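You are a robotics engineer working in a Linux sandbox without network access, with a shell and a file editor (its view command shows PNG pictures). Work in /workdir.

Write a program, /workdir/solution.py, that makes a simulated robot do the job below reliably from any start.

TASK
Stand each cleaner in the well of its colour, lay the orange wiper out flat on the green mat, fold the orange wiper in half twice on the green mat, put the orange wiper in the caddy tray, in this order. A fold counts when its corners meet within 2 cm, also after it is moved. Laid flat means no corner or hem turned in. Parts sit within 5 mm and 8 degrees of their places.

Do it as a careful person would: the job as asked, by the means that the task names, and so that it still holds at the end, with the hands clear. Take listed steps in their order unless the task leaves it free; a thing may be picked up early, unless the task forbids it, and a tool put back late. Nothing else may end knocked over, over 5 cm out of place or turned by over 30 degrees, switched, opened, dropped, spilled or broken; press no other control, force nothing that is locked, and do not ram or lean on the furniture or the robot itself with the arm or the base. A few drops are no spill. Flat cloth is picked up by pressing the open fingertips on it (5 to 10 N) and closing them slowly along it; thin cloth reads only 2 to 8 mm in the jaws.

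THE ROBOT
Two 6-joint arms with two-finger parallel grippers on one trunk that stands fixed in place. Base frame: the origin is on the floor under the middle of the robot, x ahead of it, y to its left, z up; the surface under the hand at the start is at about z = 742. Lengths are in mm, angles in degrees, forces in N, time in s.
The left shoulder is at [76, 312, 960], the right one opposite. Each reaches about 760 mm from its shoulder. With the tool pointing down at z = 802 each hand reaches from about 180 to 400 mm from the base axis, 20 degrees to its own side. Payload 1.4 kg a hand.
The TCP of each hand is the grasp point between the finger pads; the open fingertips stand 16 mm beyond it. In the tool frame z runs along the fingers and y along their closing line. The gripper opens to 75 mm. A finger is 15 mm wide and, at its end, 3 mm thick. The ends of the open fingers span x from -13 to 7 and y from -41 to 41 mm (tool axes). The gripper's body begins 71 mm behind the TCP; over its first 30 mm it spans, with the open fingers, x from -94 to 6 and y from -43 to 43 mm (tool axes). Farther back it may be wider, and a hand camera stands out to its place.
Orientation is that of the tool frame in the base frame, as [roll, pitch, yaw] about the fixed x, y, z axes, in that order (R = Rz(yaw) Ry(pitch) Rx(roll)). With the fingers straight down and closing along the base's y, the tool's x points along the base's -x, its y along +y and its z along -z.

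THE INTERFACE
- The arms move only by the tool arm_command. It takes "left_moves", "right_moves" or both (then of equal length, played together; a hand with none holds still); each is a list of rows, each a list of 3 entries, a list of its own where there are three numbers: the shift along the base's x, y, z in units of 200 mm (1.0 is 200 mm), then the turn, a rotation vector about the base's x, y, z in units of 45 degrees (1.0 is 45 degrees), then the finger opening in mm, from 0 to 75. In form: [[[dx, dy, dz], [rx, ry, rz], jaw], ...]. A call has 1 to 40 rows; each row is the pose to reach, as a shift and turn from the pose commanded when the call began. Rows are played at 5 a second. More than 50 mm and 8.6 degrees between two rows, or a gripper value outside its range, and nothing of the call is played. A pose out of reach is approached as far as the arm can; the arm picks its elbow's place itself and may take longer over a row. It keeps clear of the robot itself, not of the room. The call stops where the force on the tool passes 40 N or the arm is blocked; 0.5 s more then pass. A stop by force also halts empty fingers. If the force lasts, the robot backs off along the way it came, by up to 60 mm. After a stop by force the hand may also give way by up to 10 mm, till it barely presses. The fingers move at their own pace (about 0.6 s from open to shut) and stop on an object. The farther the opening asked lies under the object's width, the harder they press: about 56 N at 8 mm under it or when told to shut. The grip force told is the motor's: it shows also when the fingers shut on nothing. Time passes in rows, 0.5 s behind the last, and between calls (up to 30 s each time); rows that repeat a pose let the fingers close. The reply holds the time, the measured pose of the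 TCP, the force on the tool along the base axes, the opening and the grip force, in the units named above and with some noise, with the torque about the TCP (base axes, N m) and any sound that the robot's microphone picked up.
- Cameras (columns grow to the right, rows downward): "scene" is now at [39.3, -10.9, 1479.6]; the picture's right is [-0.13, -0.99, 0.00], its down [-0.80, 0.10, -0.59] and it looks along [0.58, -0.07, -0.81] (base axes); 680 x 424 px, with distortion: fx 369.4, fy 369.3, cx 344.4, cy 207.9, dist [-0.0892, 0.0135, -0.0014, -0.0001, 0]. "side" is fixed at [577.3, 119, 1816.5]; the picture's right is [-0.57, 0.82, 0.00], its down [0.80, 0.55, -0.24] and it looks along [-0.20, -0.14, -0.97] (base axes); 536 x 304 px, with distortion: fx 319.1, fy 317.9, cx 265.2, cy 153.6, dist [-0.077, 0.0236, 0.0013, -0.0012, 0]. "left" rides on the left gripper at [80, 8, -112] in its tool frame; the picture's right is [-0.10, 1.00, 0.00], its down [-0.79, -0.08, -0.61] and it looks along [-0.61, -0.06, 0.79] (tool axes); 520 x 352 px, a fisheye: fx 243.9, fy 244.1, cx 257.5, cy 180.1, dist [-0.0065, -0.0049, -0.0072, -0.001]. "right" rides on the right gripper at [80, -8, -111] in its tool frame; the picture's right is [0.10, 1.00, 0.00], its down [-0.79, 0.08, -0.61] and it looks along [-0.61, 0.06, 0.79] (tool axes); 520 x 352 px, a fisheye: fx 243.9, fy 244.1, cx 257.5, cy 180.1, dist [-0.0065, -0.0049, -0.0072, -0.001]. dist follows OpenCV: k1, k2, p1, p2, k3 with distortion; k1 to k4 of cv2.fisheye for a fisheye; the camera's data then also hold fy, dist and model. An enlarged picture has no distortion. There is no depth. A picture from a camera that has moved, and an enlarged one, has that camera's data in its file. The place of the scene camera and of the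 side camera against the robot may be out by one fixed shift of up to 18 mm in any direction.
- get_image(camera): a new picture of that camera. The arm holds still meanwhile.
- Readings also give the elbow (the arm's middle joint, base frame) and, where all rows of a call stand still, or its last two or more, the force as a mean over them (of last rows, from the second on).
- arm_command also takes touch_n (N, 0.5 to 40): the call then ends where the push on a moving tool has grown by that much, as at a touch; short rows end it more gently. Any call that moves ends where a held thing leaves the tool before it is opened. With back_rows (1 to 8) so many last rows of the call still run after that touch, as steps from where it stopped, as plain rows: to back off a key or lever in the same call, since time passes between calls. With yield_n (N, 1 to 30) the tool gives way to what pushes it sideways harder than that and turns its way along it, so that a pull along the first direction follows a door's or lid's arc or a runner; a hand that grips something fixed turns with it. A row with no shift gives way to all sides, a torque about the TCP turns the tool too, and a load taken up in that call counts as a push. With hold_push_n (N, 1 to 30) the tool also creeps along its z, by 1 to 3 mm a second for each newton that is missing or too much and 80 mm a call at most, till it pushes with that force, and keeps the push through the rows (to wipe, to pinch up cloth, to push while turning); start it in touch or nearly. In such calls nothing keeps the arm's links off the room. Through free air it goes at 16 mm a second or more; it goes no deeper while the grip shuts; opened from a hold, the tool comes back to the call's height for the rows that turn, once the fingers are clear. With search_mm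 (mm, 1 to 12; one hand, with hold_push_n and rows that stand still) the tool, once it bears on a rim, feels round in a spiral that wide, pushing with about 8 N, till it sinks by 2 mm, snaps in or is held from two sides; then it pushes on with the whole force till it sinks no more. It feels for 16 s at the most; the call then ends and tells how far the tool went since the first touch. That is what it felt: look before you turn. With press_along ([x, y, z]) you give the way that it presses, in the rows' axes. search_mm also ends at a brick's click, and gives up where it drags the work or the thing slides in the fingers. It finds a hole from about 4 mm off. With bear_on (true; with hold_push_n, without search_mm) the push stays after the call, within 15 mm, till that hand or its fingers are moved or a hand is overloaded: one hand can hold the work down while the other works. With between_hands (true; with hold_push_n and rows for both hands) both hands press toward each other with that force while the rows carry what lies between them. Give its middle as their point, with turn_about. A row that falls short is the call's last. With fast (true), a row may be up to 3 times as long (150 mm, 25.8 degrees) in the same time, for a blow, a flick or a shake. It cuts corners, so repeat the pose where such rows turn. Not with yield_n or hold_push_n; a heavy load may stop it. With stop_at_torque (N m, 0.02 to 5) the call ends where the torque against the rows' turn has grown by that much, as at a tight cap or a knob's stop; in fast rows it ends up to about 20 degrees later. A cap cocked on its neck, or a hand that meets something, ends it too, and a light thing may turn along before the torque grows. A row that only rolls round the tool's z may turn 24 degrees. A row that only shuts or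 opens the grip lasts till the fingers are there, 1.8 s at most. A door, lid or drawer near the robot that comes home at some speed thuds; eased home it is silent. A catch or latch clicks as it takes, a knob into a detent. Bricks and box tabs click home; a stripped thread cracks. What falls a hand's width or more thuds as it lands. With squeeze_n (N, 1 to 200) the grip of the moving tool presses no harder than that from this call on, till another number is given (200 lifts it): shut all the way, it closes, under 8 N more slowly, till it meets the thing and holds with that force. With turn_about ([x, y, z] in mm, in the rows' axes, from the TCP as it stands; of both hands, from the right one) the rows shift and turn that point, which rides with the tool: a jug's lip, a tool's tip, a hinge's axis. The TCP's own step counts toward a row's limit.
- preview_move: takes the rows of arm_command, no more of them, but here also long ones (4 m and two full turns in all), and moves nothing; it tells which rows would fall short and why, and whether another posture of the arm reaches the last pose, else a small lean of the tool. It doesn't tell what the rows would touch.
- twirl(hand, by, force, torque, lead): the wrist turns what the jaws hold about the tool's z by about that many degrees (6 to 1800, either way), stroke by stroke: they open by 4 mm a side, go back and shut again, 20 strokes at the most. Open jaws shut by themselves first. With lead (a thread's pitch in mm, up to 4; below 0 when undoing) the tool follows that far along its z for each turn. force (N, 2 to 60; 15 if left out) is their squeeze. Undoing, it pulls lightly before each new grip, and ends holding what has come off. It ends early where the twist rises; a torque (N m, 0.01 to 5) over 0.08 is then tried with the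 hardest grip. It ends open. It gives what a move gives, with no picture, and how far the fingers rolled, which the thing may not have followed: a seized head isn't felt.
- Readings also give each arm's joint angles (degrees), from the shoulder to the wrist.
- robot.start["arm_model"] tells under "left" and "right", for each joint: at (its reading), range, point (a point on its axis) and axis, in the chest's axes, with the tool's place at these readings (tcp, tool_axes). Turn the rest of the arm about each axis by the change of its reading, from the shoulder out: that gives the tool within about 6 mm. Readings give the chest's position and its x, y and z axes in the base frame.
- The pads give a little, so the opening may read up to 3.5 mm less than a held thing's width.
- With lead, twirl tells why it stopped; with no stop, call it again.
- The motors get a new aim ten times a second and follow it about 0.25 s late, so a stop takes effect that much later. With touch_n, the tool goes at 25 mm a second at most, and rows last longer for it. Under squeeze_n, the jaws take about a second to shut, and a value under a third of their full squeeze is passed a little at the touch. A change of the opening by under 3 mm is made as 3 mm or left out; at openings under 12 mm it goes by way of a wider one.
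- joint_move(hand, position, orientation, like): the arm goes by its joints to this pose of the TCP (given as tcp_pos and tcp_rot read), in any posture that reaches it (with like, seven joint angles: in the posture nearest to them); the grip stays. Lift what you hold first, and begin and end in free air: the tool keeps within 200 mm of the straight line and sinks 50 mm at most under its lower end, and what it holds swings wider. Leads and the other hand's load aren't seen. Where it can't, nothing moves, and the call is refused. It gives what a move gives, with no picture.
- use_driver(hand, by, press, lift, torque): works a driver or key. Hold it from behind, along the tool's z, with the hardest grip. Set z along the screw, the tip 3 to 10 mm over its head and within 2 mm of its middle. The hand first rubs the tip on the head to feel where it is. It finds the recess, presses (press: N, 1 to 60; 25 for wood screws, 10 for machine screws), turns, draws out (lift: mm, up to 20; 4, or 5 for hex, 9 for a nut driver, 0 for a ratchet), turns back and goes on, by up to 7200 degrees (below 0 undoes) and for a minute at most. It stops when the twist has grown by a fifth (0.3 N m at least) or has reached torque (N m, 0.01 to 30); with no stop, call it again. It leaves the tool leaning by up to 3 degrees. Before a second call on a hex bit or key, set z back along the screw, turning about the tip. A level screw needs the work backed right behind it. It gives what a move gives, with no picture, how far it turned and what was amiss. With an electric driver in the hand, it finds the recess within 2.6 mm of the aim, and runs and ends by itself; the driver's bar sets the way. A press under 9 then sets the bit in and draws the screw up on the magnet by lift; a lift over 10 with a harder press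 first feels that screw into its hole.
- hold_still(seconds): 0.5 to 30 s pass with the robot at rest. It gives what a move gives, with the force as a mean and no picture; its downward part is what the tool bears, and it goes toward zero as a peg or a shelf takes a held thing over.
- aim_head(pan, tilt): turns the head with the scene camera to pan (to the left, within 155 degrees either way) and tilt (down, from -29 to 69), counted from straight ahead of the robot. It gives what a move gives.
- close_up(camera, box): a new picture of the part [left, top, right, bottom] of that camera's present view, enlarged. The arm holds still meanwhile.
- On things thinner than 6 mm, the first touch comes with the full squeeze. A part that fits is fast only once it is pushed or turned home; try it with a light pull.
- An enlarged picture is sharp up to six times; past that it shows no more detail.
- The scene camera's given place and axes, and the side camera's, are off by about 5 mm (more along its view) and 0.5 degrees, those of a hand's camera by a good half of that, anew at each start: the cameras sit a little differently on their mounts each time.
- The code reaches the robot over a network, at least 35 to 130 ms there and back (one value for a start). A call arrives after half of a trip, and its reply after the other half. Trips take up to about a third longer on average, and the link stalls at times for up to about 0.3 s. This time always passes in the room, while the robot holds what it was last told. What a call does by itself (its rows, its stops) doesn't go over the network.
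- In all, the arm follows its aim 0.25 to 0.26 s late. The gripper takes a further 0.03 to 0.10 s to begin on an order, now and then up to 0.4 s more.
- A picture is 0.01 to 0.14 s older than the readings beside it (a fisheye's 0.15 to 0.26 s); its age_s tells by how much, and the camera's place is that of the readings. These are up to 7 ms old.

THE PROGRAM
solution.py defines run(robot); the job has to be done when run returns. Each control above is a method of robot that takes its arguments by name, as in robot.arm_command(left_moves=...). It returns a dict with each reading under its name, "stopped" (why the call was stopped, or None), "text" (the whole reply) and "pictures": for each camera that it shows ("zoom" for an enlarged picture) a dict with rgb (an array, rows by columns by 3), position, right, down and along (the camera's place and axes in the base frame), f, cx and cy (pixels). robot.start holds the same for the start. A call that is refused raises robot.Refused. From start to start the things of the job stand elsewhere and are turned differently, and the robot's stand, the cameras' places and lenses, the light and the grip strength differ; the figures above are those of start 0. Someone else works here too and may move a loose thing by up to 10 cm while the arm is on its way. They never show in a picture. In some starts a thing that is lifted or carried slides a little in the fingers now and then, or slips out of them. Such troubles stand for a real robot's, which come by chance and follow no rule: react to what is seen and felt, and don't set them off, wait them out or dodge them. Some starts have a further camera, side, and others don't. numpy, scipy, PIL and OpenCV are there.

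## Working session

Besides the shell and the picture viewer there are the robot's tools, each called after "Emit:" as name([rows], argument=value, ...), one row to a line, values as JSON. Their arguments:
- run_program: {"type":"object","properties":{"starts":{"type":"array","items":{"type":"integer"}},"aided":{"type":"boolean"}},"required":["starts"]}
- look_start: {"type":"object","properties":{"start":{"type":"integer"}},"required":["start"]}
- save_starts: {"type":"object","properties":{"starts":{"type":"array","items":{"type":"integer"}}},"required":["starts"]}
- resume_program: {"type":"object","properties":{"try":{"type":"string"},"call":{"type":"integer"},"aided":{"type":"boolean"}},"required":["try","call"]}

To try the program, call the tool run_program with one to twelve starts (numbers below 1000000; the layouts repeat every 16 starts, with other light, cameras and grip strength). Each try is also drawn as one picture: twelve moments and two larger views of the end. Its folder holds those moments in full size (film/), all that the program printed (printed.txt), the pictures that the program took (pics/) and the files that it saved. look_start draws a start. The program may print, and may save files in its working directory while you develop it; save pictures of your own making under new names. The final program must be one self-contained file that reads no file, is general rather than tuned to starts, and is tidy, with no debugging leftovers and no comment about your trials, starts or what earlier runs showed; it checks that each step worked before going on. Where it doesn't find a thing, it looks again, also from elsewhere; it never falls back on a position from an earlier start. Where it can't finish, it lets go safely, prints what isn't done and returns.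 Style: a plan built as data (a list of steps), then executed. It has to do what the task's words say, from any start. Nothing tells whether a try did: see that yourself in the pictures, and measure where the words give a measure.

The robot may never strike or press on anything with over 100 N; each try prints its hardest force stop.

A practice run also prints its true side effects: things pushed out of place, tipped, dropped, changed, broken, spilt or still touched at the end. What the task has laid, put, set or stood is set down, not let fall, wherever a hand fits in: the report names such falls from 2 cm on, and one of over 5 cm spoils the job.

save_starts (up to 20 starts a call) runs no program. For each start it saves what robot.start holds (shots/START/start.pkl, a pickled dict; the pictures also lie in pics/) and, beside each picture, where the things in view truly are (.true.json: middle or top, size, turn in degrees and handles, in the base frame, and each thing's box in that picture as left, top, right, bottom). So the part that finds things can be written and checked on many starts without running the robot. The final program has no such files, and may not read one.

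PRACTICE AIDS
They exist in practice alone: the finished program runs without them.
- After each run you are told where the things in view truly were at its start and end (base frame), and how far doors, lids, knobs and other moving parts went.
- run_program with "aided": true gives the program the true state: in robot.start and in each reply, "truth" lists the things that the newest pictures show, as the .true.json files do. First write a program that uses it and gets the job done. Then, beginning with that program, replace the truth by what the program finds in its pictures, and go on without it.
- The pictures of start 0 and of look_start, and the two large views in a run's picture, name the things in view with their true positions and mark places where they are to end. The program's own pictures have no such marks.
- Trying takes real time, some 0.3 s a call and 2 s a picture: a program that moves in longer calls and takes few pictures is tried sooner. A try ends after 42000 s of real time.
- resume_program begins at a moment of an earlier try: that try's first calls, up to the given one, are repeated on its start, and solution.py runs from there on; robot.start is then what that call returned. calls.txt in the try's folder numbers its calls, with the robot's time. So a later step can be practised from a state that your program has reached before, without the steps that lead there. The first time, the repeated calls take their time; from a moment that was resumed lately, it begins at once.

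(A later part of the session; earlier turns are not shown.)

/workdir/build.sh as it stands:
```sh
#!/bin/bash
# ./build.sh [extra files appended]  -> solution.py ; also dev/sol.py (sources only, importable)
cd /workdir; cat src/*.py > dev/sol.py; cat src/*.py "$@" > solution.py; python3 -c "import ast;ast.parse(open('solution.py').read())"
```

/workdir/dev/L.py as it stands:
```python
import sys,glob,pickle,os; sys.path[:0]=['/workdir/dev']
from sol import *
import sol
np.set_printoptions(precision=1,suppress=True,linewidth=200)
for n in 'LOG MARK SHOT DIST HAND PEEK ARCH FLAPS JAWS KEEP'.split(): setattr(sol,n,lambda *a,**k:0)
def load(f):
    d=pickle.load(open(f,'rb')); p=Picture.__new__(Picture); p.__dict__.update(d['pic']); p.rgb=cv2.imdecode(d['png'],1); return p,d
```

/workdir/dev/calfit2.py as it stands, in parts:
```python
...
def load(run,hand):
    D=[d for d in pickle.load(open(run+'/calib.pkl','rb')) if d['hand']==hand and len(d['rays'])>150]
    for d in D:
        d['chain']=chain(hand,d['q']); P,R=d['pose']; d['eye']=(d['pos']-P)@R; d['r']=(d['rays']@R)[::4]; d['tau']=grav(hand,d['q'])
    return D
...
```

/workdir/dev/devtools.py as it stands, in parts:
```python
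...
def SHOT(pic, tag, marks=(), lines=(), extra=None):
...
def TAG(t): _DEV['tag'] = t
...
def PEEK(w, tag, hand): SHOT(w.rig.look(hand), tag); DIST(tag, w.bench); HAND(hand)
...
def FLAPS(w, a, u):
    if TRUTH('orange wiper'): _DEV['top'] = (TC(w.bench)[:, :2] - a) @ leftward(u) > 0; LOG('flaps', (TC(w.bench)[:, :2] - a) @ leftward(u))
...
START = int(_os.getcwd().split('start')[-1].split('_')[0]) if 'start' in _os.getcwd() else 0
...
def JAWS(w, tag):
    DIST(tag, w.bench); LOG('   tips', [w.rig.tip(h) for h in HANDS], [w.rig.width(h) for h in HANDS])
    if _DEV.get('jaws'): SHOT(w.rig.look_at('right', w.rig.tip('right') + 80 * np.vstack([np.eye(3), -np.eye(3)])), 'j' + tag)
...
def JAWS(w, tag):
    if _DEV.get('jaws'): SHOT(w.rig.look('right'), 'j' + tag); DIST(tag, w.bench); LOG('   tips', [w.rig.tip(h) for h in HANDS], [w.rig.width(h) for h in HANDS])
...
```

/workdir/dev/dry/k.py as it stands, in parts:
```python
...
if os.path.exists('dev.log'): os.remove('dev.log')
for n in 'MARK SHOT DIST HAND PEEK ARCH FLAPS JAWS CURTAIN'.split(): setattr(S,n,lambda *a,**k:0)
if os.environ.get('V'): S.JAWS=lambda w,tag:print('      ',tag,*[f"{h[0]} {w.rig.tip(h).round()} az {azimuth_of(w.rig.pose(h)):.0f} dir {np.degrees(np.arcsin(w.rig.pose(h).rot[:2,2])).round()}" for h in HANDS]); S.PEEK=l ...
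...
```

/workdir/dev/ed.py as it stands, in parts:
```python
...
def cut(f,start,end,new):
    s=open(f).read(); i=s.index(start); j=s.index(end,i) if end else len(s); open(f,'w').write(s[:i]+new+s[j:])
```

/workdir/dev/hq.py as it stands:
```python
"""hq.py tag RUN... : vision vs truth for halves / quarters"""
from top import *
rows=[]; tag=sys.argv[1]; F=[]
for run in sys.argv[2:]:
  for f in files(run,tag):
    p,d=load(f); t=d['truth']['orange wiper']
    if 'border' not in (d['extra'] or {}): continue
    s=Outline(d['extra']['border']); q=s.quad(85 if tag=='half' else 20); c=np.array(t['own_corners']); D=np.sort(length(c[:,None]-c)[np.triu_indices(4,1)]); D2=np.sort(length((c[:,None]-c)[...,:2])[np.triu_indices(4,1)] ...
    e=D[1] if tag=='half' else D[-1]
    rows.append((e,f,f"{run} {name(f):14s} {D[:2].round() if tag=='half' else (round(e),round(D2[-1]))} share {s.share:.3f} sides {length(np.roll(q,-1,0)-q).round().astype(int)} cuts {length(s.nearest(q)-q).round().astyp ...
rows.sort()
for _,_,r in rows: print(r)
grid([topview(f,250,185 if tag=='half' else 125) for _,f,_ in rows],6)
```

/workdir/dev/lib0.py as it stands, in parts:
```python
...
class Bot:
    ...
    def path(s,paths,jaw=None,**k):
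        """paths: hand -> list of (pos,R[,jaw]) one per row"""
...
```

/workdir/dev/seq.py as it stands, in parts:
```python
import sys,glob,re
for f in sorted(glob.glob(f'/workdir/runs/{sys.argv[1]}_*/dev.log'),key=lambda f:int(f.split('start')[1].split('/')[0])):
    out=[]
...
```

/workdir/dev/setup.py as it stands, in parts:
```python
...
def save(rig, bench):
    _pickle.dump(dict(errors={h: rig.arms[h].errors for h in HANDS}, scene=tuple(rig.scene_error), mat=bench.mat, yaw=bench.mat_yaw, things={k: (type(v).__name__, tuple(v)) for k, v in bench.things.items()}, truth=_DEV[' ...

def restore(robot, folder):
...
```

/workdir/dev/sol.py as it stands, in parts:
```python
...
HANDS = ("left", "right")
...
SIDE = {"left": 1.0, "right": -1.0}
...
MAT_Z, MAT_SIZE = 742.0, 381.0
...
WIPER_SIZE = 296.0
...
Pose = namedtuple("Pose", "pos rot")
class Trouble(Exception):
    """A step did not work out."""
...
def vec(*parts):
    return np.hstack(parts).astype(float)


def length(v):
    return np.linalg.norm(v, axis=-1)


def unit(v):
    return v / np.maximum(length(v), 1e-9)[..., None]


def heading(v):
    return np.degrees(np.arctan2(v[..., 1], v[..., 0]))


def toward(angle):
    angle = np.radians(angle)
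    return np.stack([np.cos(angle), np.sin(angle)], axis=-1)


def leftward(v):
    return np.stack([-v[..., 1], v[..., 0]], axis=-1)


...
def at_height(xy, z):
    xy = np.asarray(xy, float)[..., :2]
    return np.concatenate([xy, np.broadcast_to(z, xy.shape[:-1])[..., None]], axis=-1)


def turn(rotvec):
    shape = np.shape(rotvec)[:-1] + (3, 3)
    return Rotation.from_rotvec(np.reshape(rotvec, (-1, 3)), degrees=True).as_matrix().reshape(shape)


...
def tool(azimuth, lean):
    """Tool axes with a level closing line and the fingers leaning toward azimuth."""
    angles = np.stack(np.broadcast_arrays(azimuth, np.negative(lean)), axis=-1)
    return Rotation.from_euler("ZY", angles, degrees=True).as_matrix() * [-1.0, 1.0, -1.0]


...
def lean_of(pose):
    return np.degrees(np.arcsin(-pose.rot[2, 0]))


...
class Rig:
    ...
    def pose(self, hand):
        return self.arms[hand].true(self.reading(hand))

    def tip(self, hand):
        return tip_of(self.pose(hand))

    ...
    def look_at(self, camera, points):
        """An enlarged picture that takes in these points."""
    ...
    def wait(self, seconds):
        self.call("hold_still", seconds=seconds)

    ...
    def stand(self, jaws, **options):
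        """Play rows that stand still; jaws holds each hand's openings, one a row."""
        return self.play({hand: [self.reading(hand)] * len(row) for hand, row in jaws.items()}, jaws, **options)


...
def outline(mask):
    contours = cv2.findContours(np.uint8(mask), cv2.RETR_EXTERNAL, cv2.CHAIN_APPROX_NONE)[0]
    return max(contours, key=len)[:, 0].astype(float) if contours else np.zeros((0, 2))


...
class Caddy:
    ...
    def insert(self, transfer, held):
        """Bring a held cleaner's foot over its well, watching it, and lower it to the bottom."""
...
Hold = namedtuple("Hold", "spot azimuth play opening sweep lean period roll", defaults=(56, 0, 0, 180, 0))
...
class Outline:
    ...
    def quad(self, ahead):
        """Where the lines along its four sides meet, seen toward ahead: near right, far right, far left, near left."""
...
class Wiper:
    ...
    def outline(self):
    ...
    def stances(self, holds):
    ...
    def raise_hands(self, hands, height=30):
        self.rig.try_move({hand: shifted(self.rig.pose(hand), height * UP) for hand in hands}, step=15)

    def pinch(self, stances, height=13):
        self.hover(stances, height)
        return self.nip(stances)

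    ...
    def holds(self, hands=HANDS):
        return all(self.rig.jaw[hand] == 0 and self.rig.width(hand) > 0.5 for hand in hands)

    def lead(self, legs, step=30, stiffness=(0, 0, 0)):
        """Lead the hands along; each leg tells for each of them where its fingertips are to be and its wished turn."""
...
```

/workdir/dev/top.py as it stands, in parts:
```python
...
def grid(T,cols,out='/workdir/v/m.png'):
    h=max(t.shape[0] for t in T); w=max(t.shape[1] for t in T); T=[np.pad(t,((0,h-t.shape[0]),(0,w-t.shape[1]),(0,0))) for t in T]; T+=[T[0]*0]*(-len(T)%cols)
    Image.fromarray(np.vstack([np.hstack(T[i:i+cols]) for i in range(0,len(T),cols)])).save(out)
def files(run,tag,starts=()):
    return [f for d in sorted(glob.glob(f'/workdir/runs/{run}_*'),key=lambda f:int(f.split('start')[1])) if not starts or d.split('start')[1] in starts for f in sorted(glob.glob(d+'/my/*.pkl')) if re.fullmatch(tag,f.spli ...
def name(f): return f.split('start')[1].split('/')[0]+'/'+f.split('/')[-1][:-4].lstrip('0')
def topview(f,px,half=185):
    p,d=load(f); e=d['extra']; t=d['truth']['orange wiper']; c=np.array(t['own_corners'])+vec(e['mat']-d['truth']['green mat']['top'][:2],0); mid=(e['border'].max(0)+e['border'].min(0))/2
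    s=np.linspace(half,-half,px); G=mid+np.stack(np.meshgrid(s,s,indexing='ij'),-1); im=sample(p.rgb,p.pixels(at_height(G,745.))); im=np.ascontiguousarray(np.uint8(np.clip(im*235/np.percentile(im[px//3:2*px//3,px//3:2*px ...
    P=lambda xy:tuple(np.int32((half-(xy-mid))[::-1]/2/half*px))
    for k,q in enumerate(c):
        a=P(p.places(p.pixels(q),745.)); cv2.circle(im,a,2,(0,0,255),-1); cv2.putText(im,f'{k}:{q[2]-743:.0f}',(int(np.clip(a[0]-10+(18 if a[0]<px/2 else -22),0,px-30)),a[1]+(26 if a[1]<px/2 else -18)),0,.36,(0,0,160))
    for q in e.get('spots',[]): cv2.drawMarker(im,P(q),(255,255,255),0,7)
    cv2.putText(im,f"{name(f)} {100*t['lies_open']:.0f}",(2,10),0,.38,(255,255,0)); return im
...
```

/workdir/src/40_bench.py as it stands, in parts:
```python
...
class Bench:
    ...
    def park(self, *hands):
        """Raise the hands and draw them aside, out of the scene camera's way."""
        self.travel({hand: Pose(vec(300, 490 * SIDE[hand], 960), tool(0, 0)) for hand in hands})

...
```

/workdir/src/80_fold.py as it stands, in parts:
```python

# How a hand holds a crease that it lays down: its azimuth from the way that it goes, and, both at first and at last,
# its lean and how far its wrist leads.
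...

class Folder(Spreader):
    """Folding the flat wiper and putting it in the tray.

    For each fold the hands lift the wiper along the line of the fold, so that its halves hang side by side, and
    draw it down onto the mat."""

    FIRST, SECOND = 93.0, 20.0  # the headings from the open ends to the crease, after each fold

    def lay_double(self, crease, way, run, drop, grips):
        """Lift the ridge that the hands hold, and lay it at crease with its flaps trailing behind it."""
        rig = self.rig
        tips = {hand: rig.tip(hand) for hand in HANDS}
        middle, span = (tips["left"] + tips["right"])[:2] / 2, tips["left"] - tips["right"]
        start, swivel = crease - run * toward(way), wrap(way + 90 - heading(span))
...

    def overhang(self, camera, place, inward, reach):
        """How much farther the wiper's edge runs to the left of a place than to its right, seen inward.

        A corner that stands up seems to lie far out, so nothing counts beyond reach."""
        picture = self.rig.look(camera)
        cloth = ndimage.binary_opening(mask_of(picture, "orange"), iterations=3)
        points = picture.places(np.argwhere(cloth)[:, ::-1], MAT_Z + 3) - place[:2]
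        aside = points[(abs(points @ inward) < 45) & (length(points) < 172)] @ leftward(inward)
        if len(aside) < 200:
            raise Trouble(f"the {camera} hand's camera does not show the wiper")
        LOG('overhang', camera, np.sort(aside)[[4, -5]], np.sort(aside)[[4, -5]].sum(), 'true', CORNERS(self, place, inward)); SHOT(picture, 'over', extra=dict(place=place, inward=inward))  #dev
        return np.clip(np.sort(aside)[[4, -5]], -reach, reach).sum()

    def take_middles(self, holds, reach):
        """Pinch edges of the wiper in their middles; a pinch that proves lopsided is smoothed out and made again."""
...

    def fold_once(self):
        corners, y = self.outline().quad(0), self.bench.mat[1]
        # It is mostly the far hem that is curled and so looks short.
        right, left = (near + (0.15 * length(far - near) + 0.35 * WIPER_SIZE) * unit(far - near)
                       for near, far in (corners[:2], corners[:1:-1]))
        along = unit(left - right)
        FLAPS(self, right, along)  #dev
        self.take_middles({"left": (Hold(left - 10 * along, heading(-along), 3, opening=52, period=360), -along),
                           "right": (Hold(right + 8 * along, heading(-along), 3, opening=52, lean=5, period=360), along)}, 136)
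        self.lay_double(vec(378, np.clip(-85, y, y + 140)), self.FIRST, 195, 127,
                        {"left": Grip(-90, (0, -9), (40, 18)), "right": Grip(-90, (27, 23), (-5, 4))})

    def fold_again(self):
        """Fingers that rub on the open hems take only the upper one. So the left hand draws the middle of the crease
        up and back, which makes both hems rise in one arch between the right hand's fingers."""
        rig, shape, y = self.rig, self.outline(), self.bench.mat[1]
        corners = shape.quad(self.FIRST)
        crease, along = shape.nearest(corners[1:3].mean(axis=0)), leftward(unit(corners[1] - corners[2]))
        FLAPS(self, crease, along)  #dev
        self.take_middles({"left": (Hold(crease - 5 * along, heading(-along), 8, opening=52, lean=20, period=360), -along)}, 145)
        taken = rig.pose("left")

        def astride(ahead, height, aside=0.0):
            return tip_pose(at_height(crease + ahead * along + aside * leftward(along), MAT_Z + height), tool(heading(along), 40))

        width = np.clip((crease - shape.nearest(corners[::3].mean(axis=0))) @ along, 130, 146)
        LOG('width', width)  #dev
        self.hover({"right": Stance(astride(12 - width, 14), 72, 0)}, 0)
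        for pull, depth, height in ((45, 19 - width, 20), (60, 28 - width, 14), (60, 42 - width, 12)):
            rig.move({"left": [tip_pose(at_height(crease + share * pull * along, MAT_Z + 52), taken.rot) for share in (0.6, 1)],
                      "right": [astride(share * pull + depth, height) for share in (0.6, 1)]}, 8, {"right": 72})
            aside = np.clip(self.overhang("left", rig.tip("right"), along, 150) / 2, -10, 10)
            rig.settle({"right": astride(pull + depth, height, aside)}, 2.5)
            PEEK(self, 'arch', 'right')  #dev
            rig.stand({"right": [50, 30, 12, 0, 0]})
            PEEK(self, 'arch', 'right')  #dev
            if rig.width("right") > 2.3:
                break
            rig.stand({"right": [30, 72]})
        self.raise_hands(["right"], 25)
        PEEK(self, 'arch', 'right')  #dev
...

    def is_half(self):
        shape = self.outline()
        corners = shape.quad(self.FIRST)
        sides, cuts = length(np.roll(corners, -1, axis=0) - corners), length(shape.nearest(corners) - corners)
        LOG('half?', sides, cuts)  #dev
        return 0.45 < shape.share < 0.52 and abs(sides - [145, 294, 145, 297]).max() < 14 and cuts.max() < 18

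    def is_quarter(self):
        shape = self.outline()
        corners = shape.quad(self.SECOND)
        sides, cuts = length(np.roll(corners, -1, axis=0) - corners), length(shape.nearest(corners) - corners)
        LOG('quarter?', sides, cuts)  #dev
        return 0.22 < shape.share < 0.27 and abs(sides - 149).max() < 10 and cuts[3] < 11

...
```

View /workdir/v/m.png

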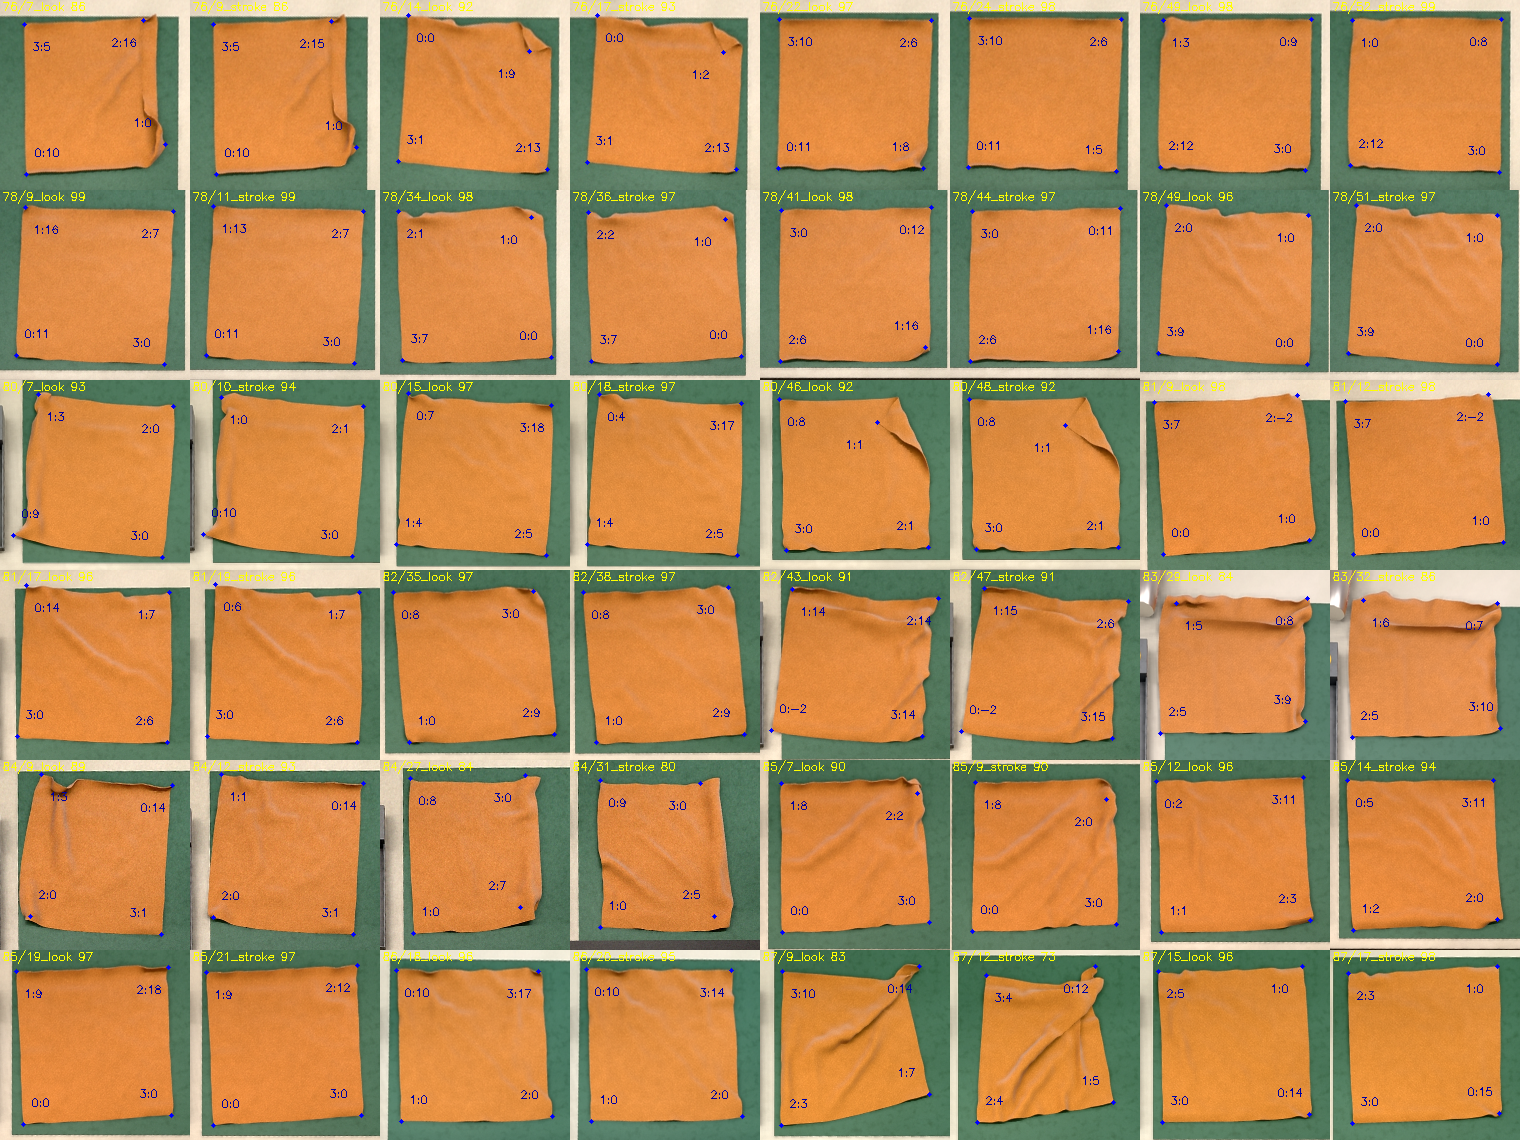

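```bash
cd /workdir/dev; python hq.py quarter 059; cp ../v/m.png ../v/q.png; python hq.py half 059; python -c "
from PIL import Image
a,b=Image.open('../v/m.png'),Image.open('../v/q.png'); c=Image.new('RGB',(a.width,a.height+b.height)); c.paste(a,(0,0)); c.paste(b,(0,a.height)); c.save('../v/m.png')"
```

```text
059 79/23_quarter  (23, 23) share 0.260 sides [153 149 153 151] cuts [7 2 5 2] diag [213 215] top 765.0
059 86/37_quarter  (27, 27) share 0.251 sides [154 139 156 147] cuts [ 2  4  6 11] diag [204 218] top 770.0
059 77/19_quarter  (33, 33) share 0.279 sides [155 147 167 164] cuts [ 2  1  6 17] diag [220 228] top 763.0
059 81/32_quarter  (39, 39) share 0.272 sides [171 147 151 159] cuts [22  2  5 12] diag [225 219] top 767.0
059 76/37_quarter  (40, 40) share 0.263 sides [164 140 153 160] cuts [12  0  5 21] diag [214 221] top 767.0
059 80/34_quarter  (66, 66) share 0.273 sides [186 139 165 138] cuts [11  5  7  6] diag [227 220] top 781.0
059 76/65_quarter  (81, 81) share 0.274 sides [193 134 149 199] cuts [68  0  6 15] diag [257 213] top 772.0
059 78/24_quarter  (97, 97) share 0.277 sides [142 127 188 198] cuts [ 4  1  2 44] diag [192 260] top 779.0
059 85/37_quarter  (146, 146) share 0.274 sides [153 138 156 194] cuts [20  2 13 10] diag [206 242] top 781.0
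059 78/66_quarter  (171, 170) share 0.319 sides [165 200 162 201] cuts [42  6 44 24] diag [256 261] top 775.0
059 87/57_quarter  (175, 175) share 0.289 sides [245 147 185 133] cuts [46 22 27  7] diag [240 269] top 784.0
059 76/56_half     [ 9. 13.] share 0.494 sides [145 301 148 293] cuts [7 5 3 4] diag [336 327] top 758.0
059 86/28_half     [ 6. 13.] share 0.482 sides [140 292 147 301] cuts [14  1  1 11] diag [333 327] top 758.0
059 81/23_half     [ 5. 13.] share 0.493 sides [144 296 147 300] cuts [8 2 1 5] diag [333 330] top 758.0
059 79/14_half     [ 6. 15.] share 0.489 sides [146 293 142 303] cuts [11  1  1  7] diag [330 332] top 758.0
059 80/22_half     [ 5. 15.] share 0.484 sides [143 298 144 293] cuts [2 2 2 6] diag [328 329] top 758.0
059 85/25_half     [ 7. 16.] share 0.489 sides [139 293 149 309] cuts [14  4  2  6] diag [338 329] top 770.0
059 76/28_half     [11. 16.] share 0.490 sides [143 295 149 301] cuts [9 3 2 5] diag [336 329] top 767.0
059 78/15_half     [19. 28.] share 0.493 sides [144 295 144 305] cuts [13  4  1  5] diag [334 331] top 758.0
059 77/10_half     [13. 33.] share 0.490 sides [139 294 151 301] cuts [3 2 2 7] diag [330 331] top 758.0
059 87/42_half     [13. 45.] share 0.492 sides [157 280 141 307] cuts [15  5  1  8] diag [336 322] top 761.0
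059 87/21_half     [17. 52.] share 0.504 sides [168 283 135 317] cuts [26  2  1  4] diag [346 325] top 759.0
059 78/57_half     [13. 54.] share 0.490 sides [146 295 141 306] cuts [17  3  2  4] diag [337 329] top 767.0
```

View /workdir/v/m.png

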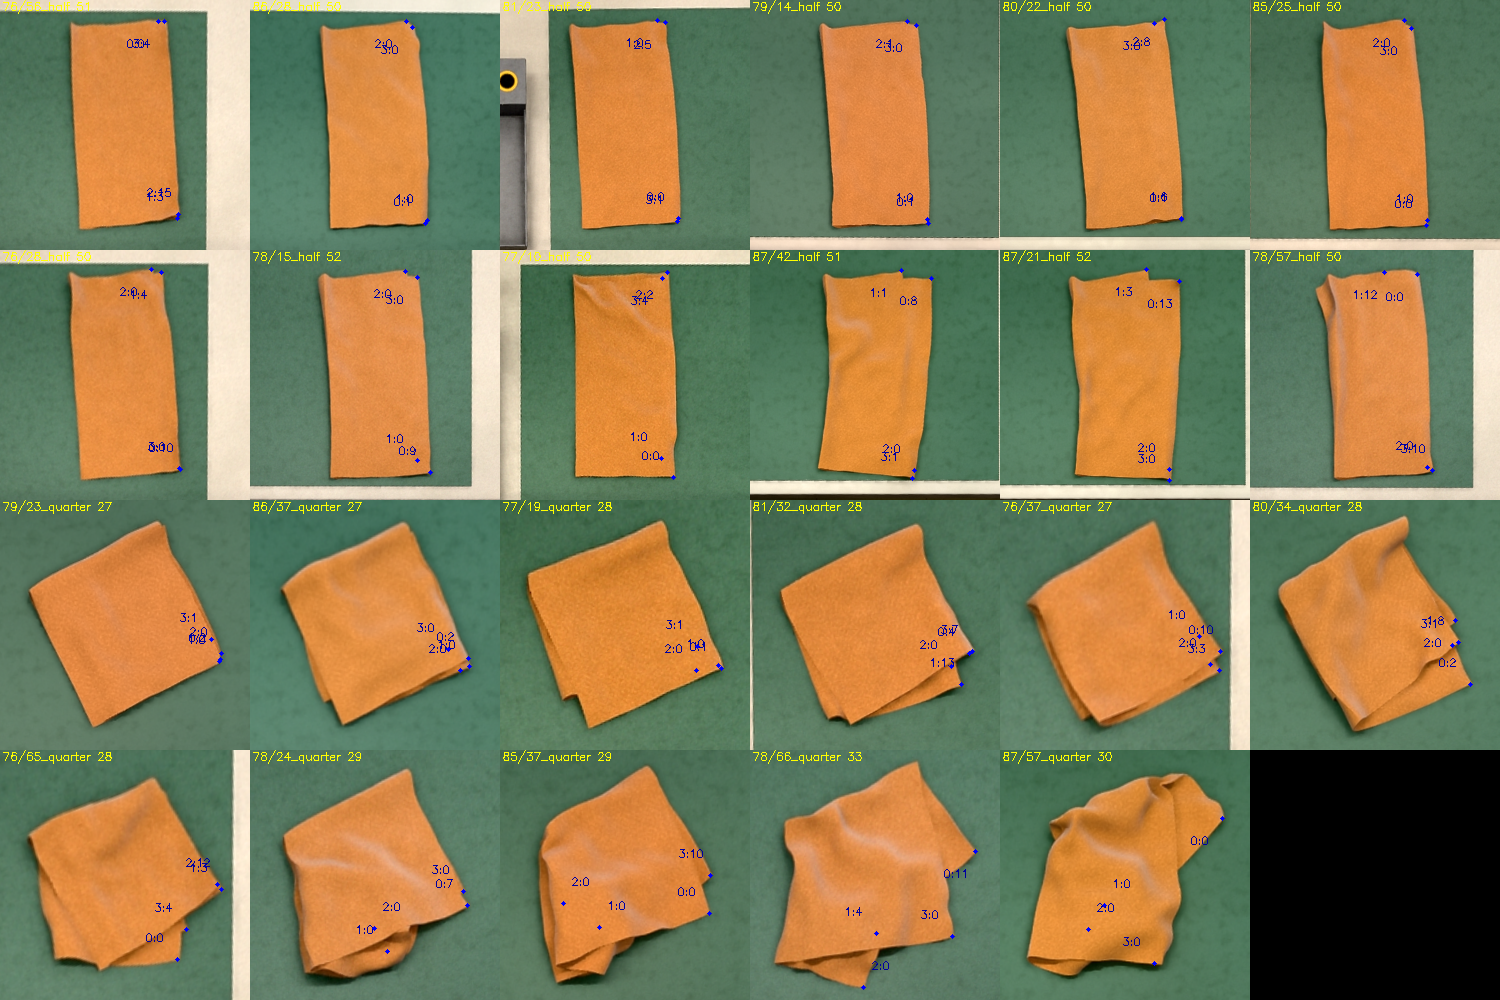

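```bash
cd /workdir/dev; cat > f2.py <<'EOF'
"""f2.py RUN : fold 2 summary + last arch pictures"""
from top import *
T=[]
for f in sorted(glob.glob(f'/workdir/runs/{sys.argv[1]}_*/dev.log')):
    on=False
    for l in open(f):
        if 'half?' in l: on=True; out=[f.split('start')[1].split('/')[0]]
        if not on: continue
        if m:=re.search(r'NIP \[(.*)\]',l): out.append('nip'+m[1])
        if m:=re.search(r'overhang left \[(.*?)\] (\S+) true (.*)',l): c=np.array(eval(m[3])); c=c[np.argsort(c[:,1])]; out.append(f"o{float(m[2]):.0f}({c[:,1].sum()/2:.0f}|{c[0,0]},{c[1,0]};{c[2,0]},{c[3,0]})")
        if m:=re.search(r' right tip .* w (\S+) (\S+)',l):
            if float(m[1])<30: out.append('w'+m[1])
        if m:=re.search(r'== quarter .* d (\[.*\]) top',l): print(f'Q{max(eval(m[1]))}',*out); on=False
rows=[]
for f in files(sys.argv[1],'quarter'):
    d=load(f)[1]
    if 'border' not in d['extra']: continue
    c=np.array(d['truth']['orange wiper']['own_corners']); A=[g for g in sorted(glob.glob(f.rsplit('/',1)[0]+'/*arch.pkl')) if g<f][-3:]; rows.append((length(c[:,None]-c).max(),A))
for e,A in sorted(rows):
    for g in (A[0],A[2]):
        im=np.ascontiguousarray(cv2.resize(load(g)[0].rgb[:300,40:480],(375,256))); cv2.putText(im,f'{name(g)} Q{e:.0f}',(2,12),0,.45,(255,255,0)); T.append(im)
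grid(T,4)
EOF
python f2.py 059
```

```text
Q39 76 nip1.8 o-2(9|131,122;122,117) o-8(-13|-11,-12;-20,-30) w4.4 w4.4
Q81 76 nip2.4 o-8(2|121,111;110,112) o5(-2|-3,-1;-9,-20) w2.9 w2.9
Q32 77 nip1.8 o-15(8|131,118;103,110) o10(-10|-3,6;-6,-24) w3.6 w3.6
Q96 78 nip2.4 o6(16|120,111;123,113) o-8(-16|-15,-22;-7,-19) w8.0 w8.0
Q170 78 nip2.4 o26(1|113,111;76,126) o-8(-4|25,-21;-8,-11) w2.4 w2.4
Q23 79 nip2.4 o0(-3|123,118;123,116) o-16(-3|-19,-23;-21,-26) w4.1 w3.7
Q65 80 nip2.4 o-6(7|121,115;112,107) o4(1|-7,-10;-12,-20) w2.0 o-3(-12|-19,-25;-27,-32) w3.7 w3.7
Q39 81 nip2.4 o5(10|123,127;123,119) o-11(-15|-16,-16;-21,-18) w6.8 w6.8
Q146 85 nip1.8 o12(16|129,124;116,113) o-17(-14|-10,-11;-21,-29) w2.0 o-12(-10|-22,-23;-32,-40) w2.9 w2.9
Q27 86 nip2.4 o-6(-2|124,117;107,106) o-4(-6|-4,-1;-18,-25) w4.2 w4.2
Q174 87 nip1.9 o3(2|112,116;127,90) o-12(-10|17,-19;-17,-17) w0.0 o-15(-14|3,-30;-31,-31) w1.9 o-14(-8|-10,-45;-44,-44) w3.5 w3.5
```

View /workdir/v/m.png

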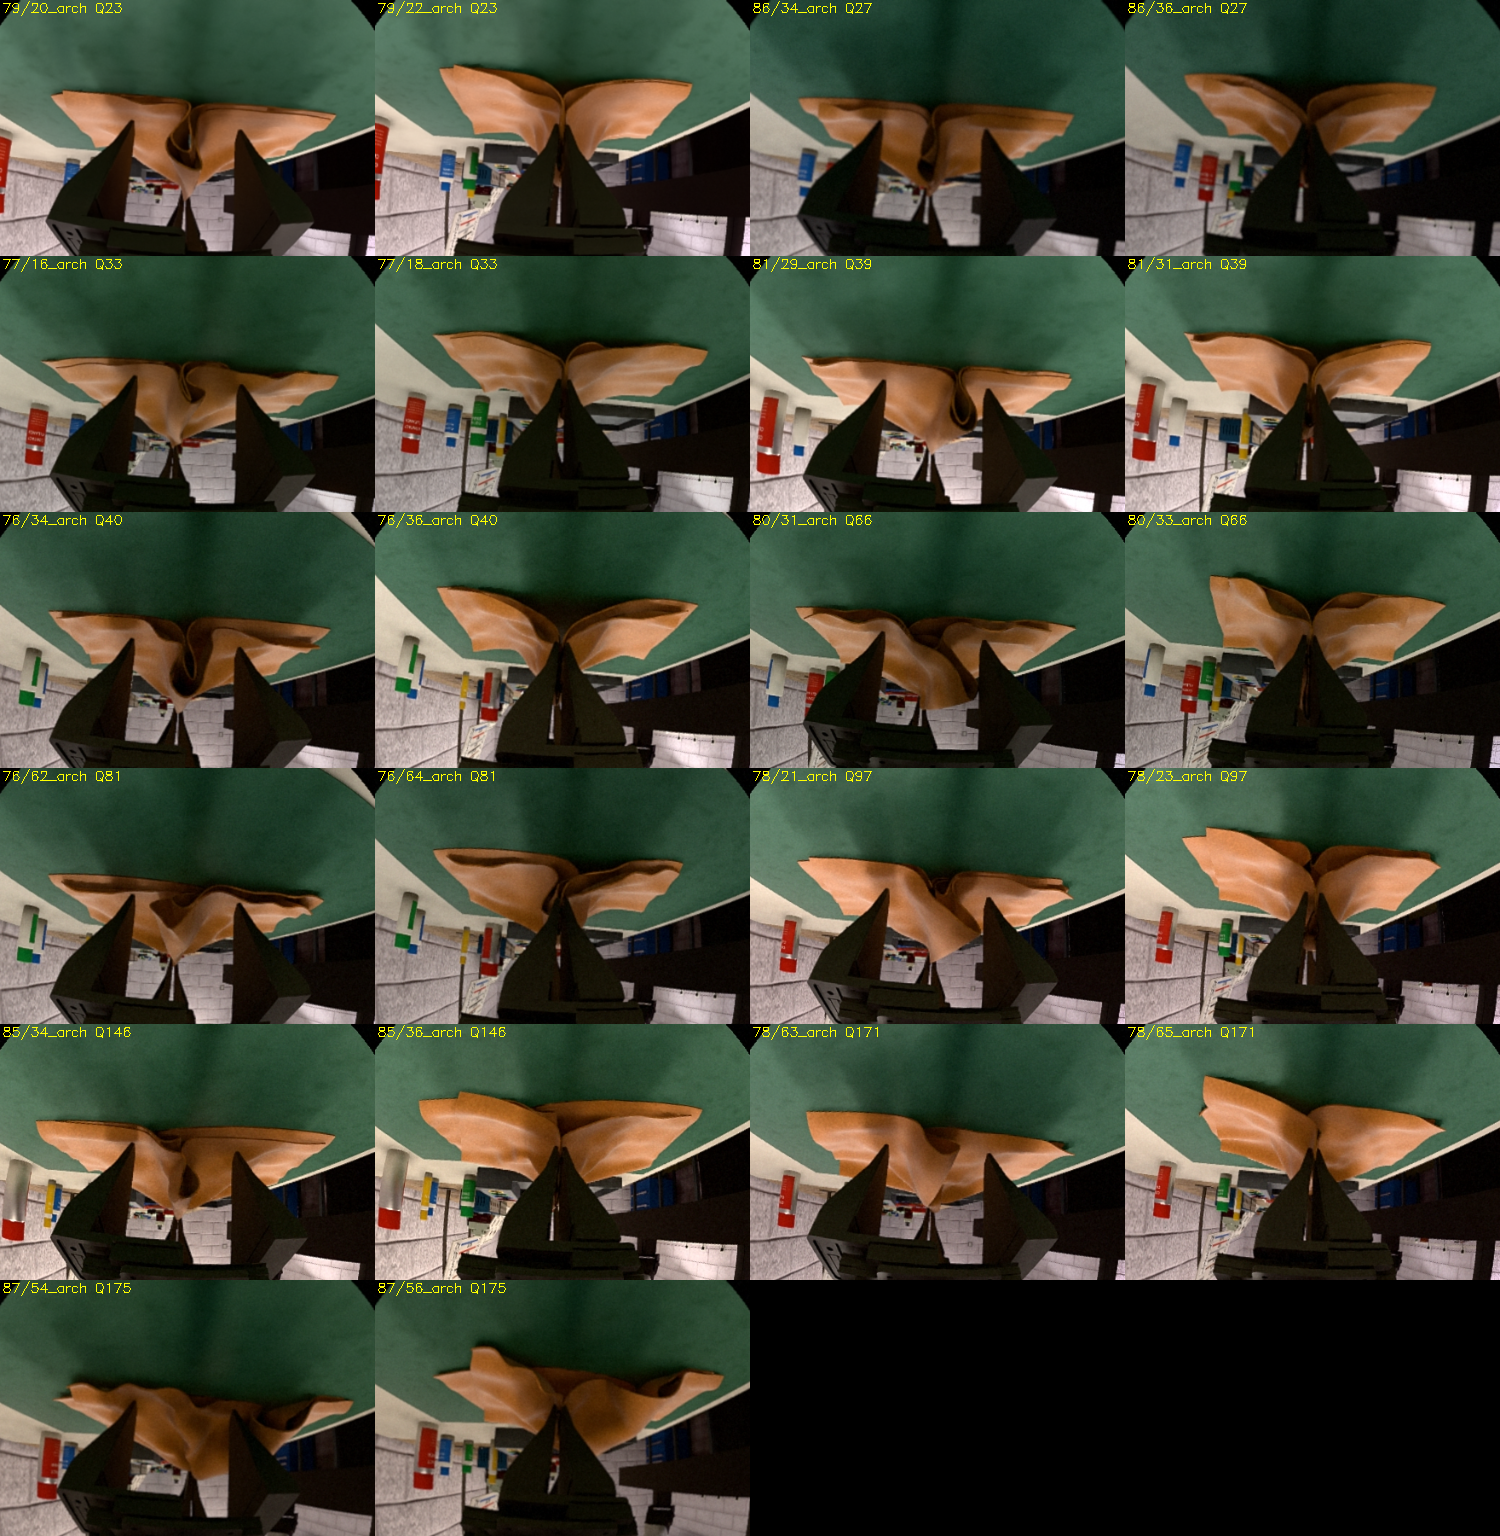

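```bash
cd /workdir; cp -r src old/src_059
grep -H FLAT runs/059_*/dev.log | sed 's/runs.059_//; s/.dev.log//' | tr '\n' ' '
python - <<'EOF'
import sys; sys.path.insert(0,'/workdir/dev')
from ed import *
f='/workdir/src/80_fold.py'
cut(f,"# How a hand holds a crease","    def overhang(",'''class Folder(Spreader):
    """Folding the flat wiper and putting it in the tray."""

    FIRST, SECOND = 0, 90  #dev

''')
cut(f,"    def fold_once(self):","    def is_half(self):",'''    def fold_once(self):
        """Lift the wiper along its middle, so that its halves hang side by side, and draw it down onto the mat."""
        rig, corners, y = self.rig, self.outline().quad(0), self.bench.mat[1]
        # It is mostly the far hem that is curled and so looks short.
        right, left = (near + (0.15 * length(far - near) + 0.35 * WIPER_SIZE) * unit(far - near)
                       for near, far in (corners[:2], corners[:1:-1]))
        along = unit(left - right)
        FLAPS(self, right, along)  #dev
        self.take_middles({hand: (Hold(edge + 9 * inward, heading(inward), 3, opening=52, period=360), inward)
                           for hand, edge, inward in (("left", left, -along), ("right", right, along))}, 136)
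        gap, way = length(rig.tip("left") - rig.tip("right")), WAY()
        leans = {hand: lean_of(rig.pose(hand)) for hand in HANDS}

        def leg(ahead, height, tilt=0):
            return {hand: Pose(vec(385 + way * ahead, np.clip(-120, y - 25, y + 15) + SIDE[hand] * gap / 2, MAT_Z + height),
                               turn([0, way * tilt, 0]) @ tool(-90 * SIDE[hand], leans[hand])) for hand in HANDS}

        self.lead([{hand: Pose(at_height(rig.tip(hand), MAT_Z + 160), rig.pose(hand).rot) for hand in HANDS},
                   leg(-125, 160), leg(-125, 138)], 22, self.HEM)
        rig.wait(0.6)
        JAWS(self, 'hang')  #dev
        if not self.holds():
            raise Trouble("the wiper has slipped out of the fingers")
        self.lead([leg(-92, 115), leg(-43, 79, 8), leg(21, 27, 25), leg(70, 17, 25)], 22, self.HEM)
        JAWS(self, 'laid')  #dev
        self.last_held = [rig.tip(hand)[:2] for hand in HANDS]
        rig.stand(dict.fromkeys(HANDS, [15, 30]))
        self.lead([leg(92, 26, 25), leg(100, 70, 20)], 20)
        self.bench.park(*HANDS)

    def fold_again(self):
        """Gather up both layers at the left end, and turn that end over onto the right one."""
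        rig, shape = self.rig, self.outline()
        corners = shape.quad(0)
        goal, end = (near + (0.5 - 0.06 * WAY()) * (far - near) for near, far in (corners[:2], corners[:1:-1]))
        along, middle = unit(goal - end), (goal + end) / 2
        hold = Hold(end + CFG['inset'] * along, heading(along) + 90, 3, CFG['opening'], sweep=-1, period=360, roll=CFG['roll'])
        stance = self.stances({"right": hold})["right"]
        taken = self.pinch({"right": stance._replace(shift=CFG['over'] * stance.shift)}, 15)
        PEEK(self, 'end', 'right')  #dev
        if not taken:
            raise Trouble("the fingers have missed the end of the wiper")
        radius = (middle - rig.tip("right")[:2]) @ along

        def leg(ahead, height, tilt):
            return {"right": Pose(at_height(middle + ahead * along, MAT_Z + height),
                                  turn(vec(tilt * leftward(along), 0)) @ tool(hold.azimuth, 0))}

        for share, height, tilt in ((-0.65, 65, 0), (0, 85, 0), (0.65, 65, 15), (1, 24, 25)):
            self.lead([leg(share * radius, height, tilt)], 16, self.HEM)
            PEEK(self, 'end', 'right')  #dev
        VIEW(self, 'held')  #dev
        rig.stand({"right": [12, 24]})
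        PEEK(self, 'end', 'right')  #dev
        self.lead([leg(radius + 46, 14, 0)], 10)
        PEEK(self, 'end', 'right')  #dev
        self.raise_hands(["right"], 45)
        self.last_held = [goal]
        self.bench.park("right")

''')
EOF
cat >> dev/devtools.py <<'EOF'
CFG = dict(way=1, inset=16, opening=56, roll=4, over=1.2)
def WAY(): return CFG['way']
def VIEW(w, tag): SHOT(w.rig.look_at('scene', at_height(vec(385, w.bench.mat[1] - 70) + 170 * toward(np.arange(4) * 90), 750)), tag)
EOF
cat > dev/expV.py <<'EOF'

def run2(robot):
    rig, bench, _ = restore(robot, f'/workdir/runs/059_start{START}'); w = Folder(bench)
    w.fold_once(); TAG('half'); w.is_half()
    w.fold_again(); TAG('quarter'); w.is_quarter()
EOF
sed -i "s/half=rect(vec(380,np.clip(-85,y,y+140)-56),93,73,146); quarter=.*/half=rect(vec(385,np.clip(-120,y-25,y+15)),0,73,146); quarter=rect(half.middle-[0,73],0,73,73)/; s/JAWS CURTAIN'/JAWS CURTAIN VIEW'/" /tmp/dry/k.py
./build.sh dev/devtools.py dev/setup.py dev/expV.py; cd /tmp/dry && V=1 python k.py fold1 fold2 2>&1 | grep -v ' end ' | tail -70
```

```text
start76:[157 t314] FLAT start76:[289 t604] FLAT start77:[79 t158] FLAT start78:[108 t212] FLAT start78:[280 t563] FLAT start79:[114 t230] FLAT start80:[150 t276] FLAT start81:[148 t280] FLAT start85:[154 t308] FLAT start86:[205 t412] FLAT start87:[140 t292] FLAT start87:[221 t457] FLAT (360, -95)
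       stance r az 0 lean -0 l az 0 lean -5
       hang l [260.  17. 880.] az -90 dir [-0.  5.] r [ 260. -257.  880.] az 90 dir [-5.  1.]
       laid l [455.  17. 759.] az -91 dir [3. 0.] r [ 455. -257.  759.] az 90 dir [-20.   1.]
   fold1 29 s cpu 2 room/clear/gap/limb/tilt [ 10  35  77  12 -24]     
       stance r az -0 lean 0
   fold2 23 s cpu 1 room/clear/gap/limb/tilt [ 15  70  99  99 -25]     
(410, -245)
       stance r az 0 lean -0 l az 0 lean 5
       hang l [260. -93. 880.] az -90 dir [-0. -5.] r [ 260. -367.  880.] az 90 dir [-0.  0.]
       laid l [455. -93. 759.] az -80 dir [25. -1.] r [ 455. -367.  759.] az 90 dir [-20.  -1.]
   fold1 31 s cpu 2 room/clear/gap/limb/tilt [ 11  22  85  58 -25]     
       stance r az -0 lean 0
   fold2 22 s cpu 1 room/clear/gap/limb/tilt [ 15  33  99  99 -25]     
(360, -245)
       stance r az 0 lean -0 l az 5 lean 10
       hang l [260. -93. 880.] az -90 dir [ -0. -10.] r [ 260. -367.  880.] az 90 dir [-0.  0.]
       laid l [455. -93. 759.] az -80 dir [18. -7.] r [ 455. -367.  759.] az 90 dir [-20.  -1.]
   fold1 30 s cpu 2 room/clear/gap/limb/tilt [  9  12  83  64 -31]     
       stance r az -0 lean 0
   fold2 22 s cpu 1 room/clear/gap/limb/tilt [ 15  33  99  99 -25]     
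(360, -45)
       stance l az 0 lean -0 r az 0 lean -0
       hang l [260.  67. 880.] az -90 dir [-0.  0.] r [ 260. -207.  880.] az 90 dir [-5.  1.]
       laid l [455.  67. 759.] az -91 dir [-10.  -2.] r [ 455. -207.  759.] az 90 dir [-20.   1.]
   fold1 29 s cpu 2 room/clear/gap/limb/tilt [ 10  32  84  14 -24]     
       stance r az -0 lean 0
   fold2 23 s cpu 1 room/clear/gap/limb/tilt [ 10  71  99  99 -25]     
(360, -195)
       stance l az 0 lean -10 r az 0 lean -0
       hang l [260. -43. 880.] az -90 dir [5. 9.] r [ 260. -317.  880.] az 90 dir [-0. -0.]
       laid l [455. -43. 759.] az -100 dir [18.  7.] r [ 455. -317.  759.] az 90 dir [-20.   1.]
   fold1 31 s cpu 2 room/clear/gap/limb/tilt [  1  25  66   9 -24] l[389 -24 786]    
       stance r az 0 lean -0
   fold2 22 s cpu 1 room/clear/gap/limb/tilt [ 15  33  99  99 -25]     
(410, -145)
       stance r az 0 lean -0 l az 0 lean -0
       hang l [260.   7. 880.] az -90 dir [-0.  0.] r [ 260. -267.  880.] az 90 dir [-0. -0.]
       laid l [455.   7. 759.] az -91 dir [-4. -3.] r [ 455. -267.  759.] az 90 dir [-20.   1.]
   fold1 29 s cpu 2 room/clear/gap/limb/tilt [  9  20  84  21 -24]     
       stance r az 0 lean -0
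   fold2 22 s cpu 1 room/clear/gap/limb/tilt [ 15  33  99  99 -25]     
```

Emit:
resume_program(try="059_start77", call=79, aided=true)

```text
start 77: the program ran to its end; ended at 241 s after 50 calls; force stops 0; side effects: none; picture: runs/060_start77/film.png
truly, at the start (base frame, mm): contact cleaner can middle [674.0, 68.0, 802.0], turned -38.0 degrees; alcohol bottle middle [613.0, 153.0, 790.0], turned 20.0 degrees; swab tube middle [512.0, 53.0, 785.0], turned 20.0 degrees; grease pen middle [504.0, 214.0, 795.0], turned -81.0 degrees; orange wiper middle [313.0, -187.0, 757.0], its own corners [[402.0, -110.0, 745.0], [382.0, -196.0, 743.0], [289.0, -248.0, 743.0], [199.0, -129.0, 743.0]], 36% lying open; green mat top [360.0, -195.0, 742.0], turned 90.0 degrees; caddy tray top [294.0, 130.0, 744.0], turned 90.0 degrees; blue lead middle [294.0, 433.0, 743.0]; brown lead middle [294.0, 535.0, 743.0]; black lead middle [294.0, 331.0, 743.0]; blue plug middle [422.0, 457.0, 746.0], turned -90.0 degrees; blue plug middle [422.0, 409.0, 746.0], turned -90.0 degrees; brown plug middle [422.0, 511.0, 746.0], turned -90.0 degrees; black plug middle [422.0, 355.0, 746.0], turned -90.0 degrees; brown plug middle [422.0, 559.0, 746.0], turned -90.0 degrees; black plug middle [422.0, 307.0, 746.0], turned -90.0 degrees
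truly, at the end (base frame, mm): contact cleaner can middle [674.0, 68.0, 802.0], turned -38.0 degrees; alcohol bottle middle [613.0, 153.0, 790.0], turned 20.0 degrees; swab tube middle [512.0, 53.0, 785.0], turned 20.0 degrees; grease pen middle [504.0, 214.0, 795.0], turned -81.0 degrees; orange wiper middle [393.0, -242.0, 748.0], its own corners [[327.0, -314.0, 757.0], [335.0, -285.0, 765.0], [325.0, -326.0, 743.0], [324.0, -310.0, 746.0]], 28% lying open; green mat top [360.0, -195.0, 742.0], turned 90.0 degrees; caddy tray top [294.0, 130.0, 744.0], turned 90.0 degrees; blue lead middle [294.0, 433.0, 743.0]; brown lead middle [294.0, 535.0, 743.0]; blue plug middle [422.0, 457.0, 746.0], turned -90.0 degrees; brown plug middle [422.0, 511.0, 746.0], turned -90.0 degrees; blue plug middle [422.0, 409.0, 746.0], turned -90.0 degrees; brown plug middle [422.0, 559.0, 746.0], turned -90.0 degrees; black lead middle [294.0, 331.0, 743.0]; black plug middle [422.0, 355.0, 746.0], turned -90.0 degrees; blue work t-shirt middle [374.0, -716.0, 786.0], its own corners (two of the hem, then the upper outer ends) [[473.0, -759.0, 742.0], [440.0, -740.0, 741.0], [471.0, -676.0, 770.0], [470.0, -691.0, 744.0]], the middle of its top edge [315.0, -695.0, 819.0], 12% lying open
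```

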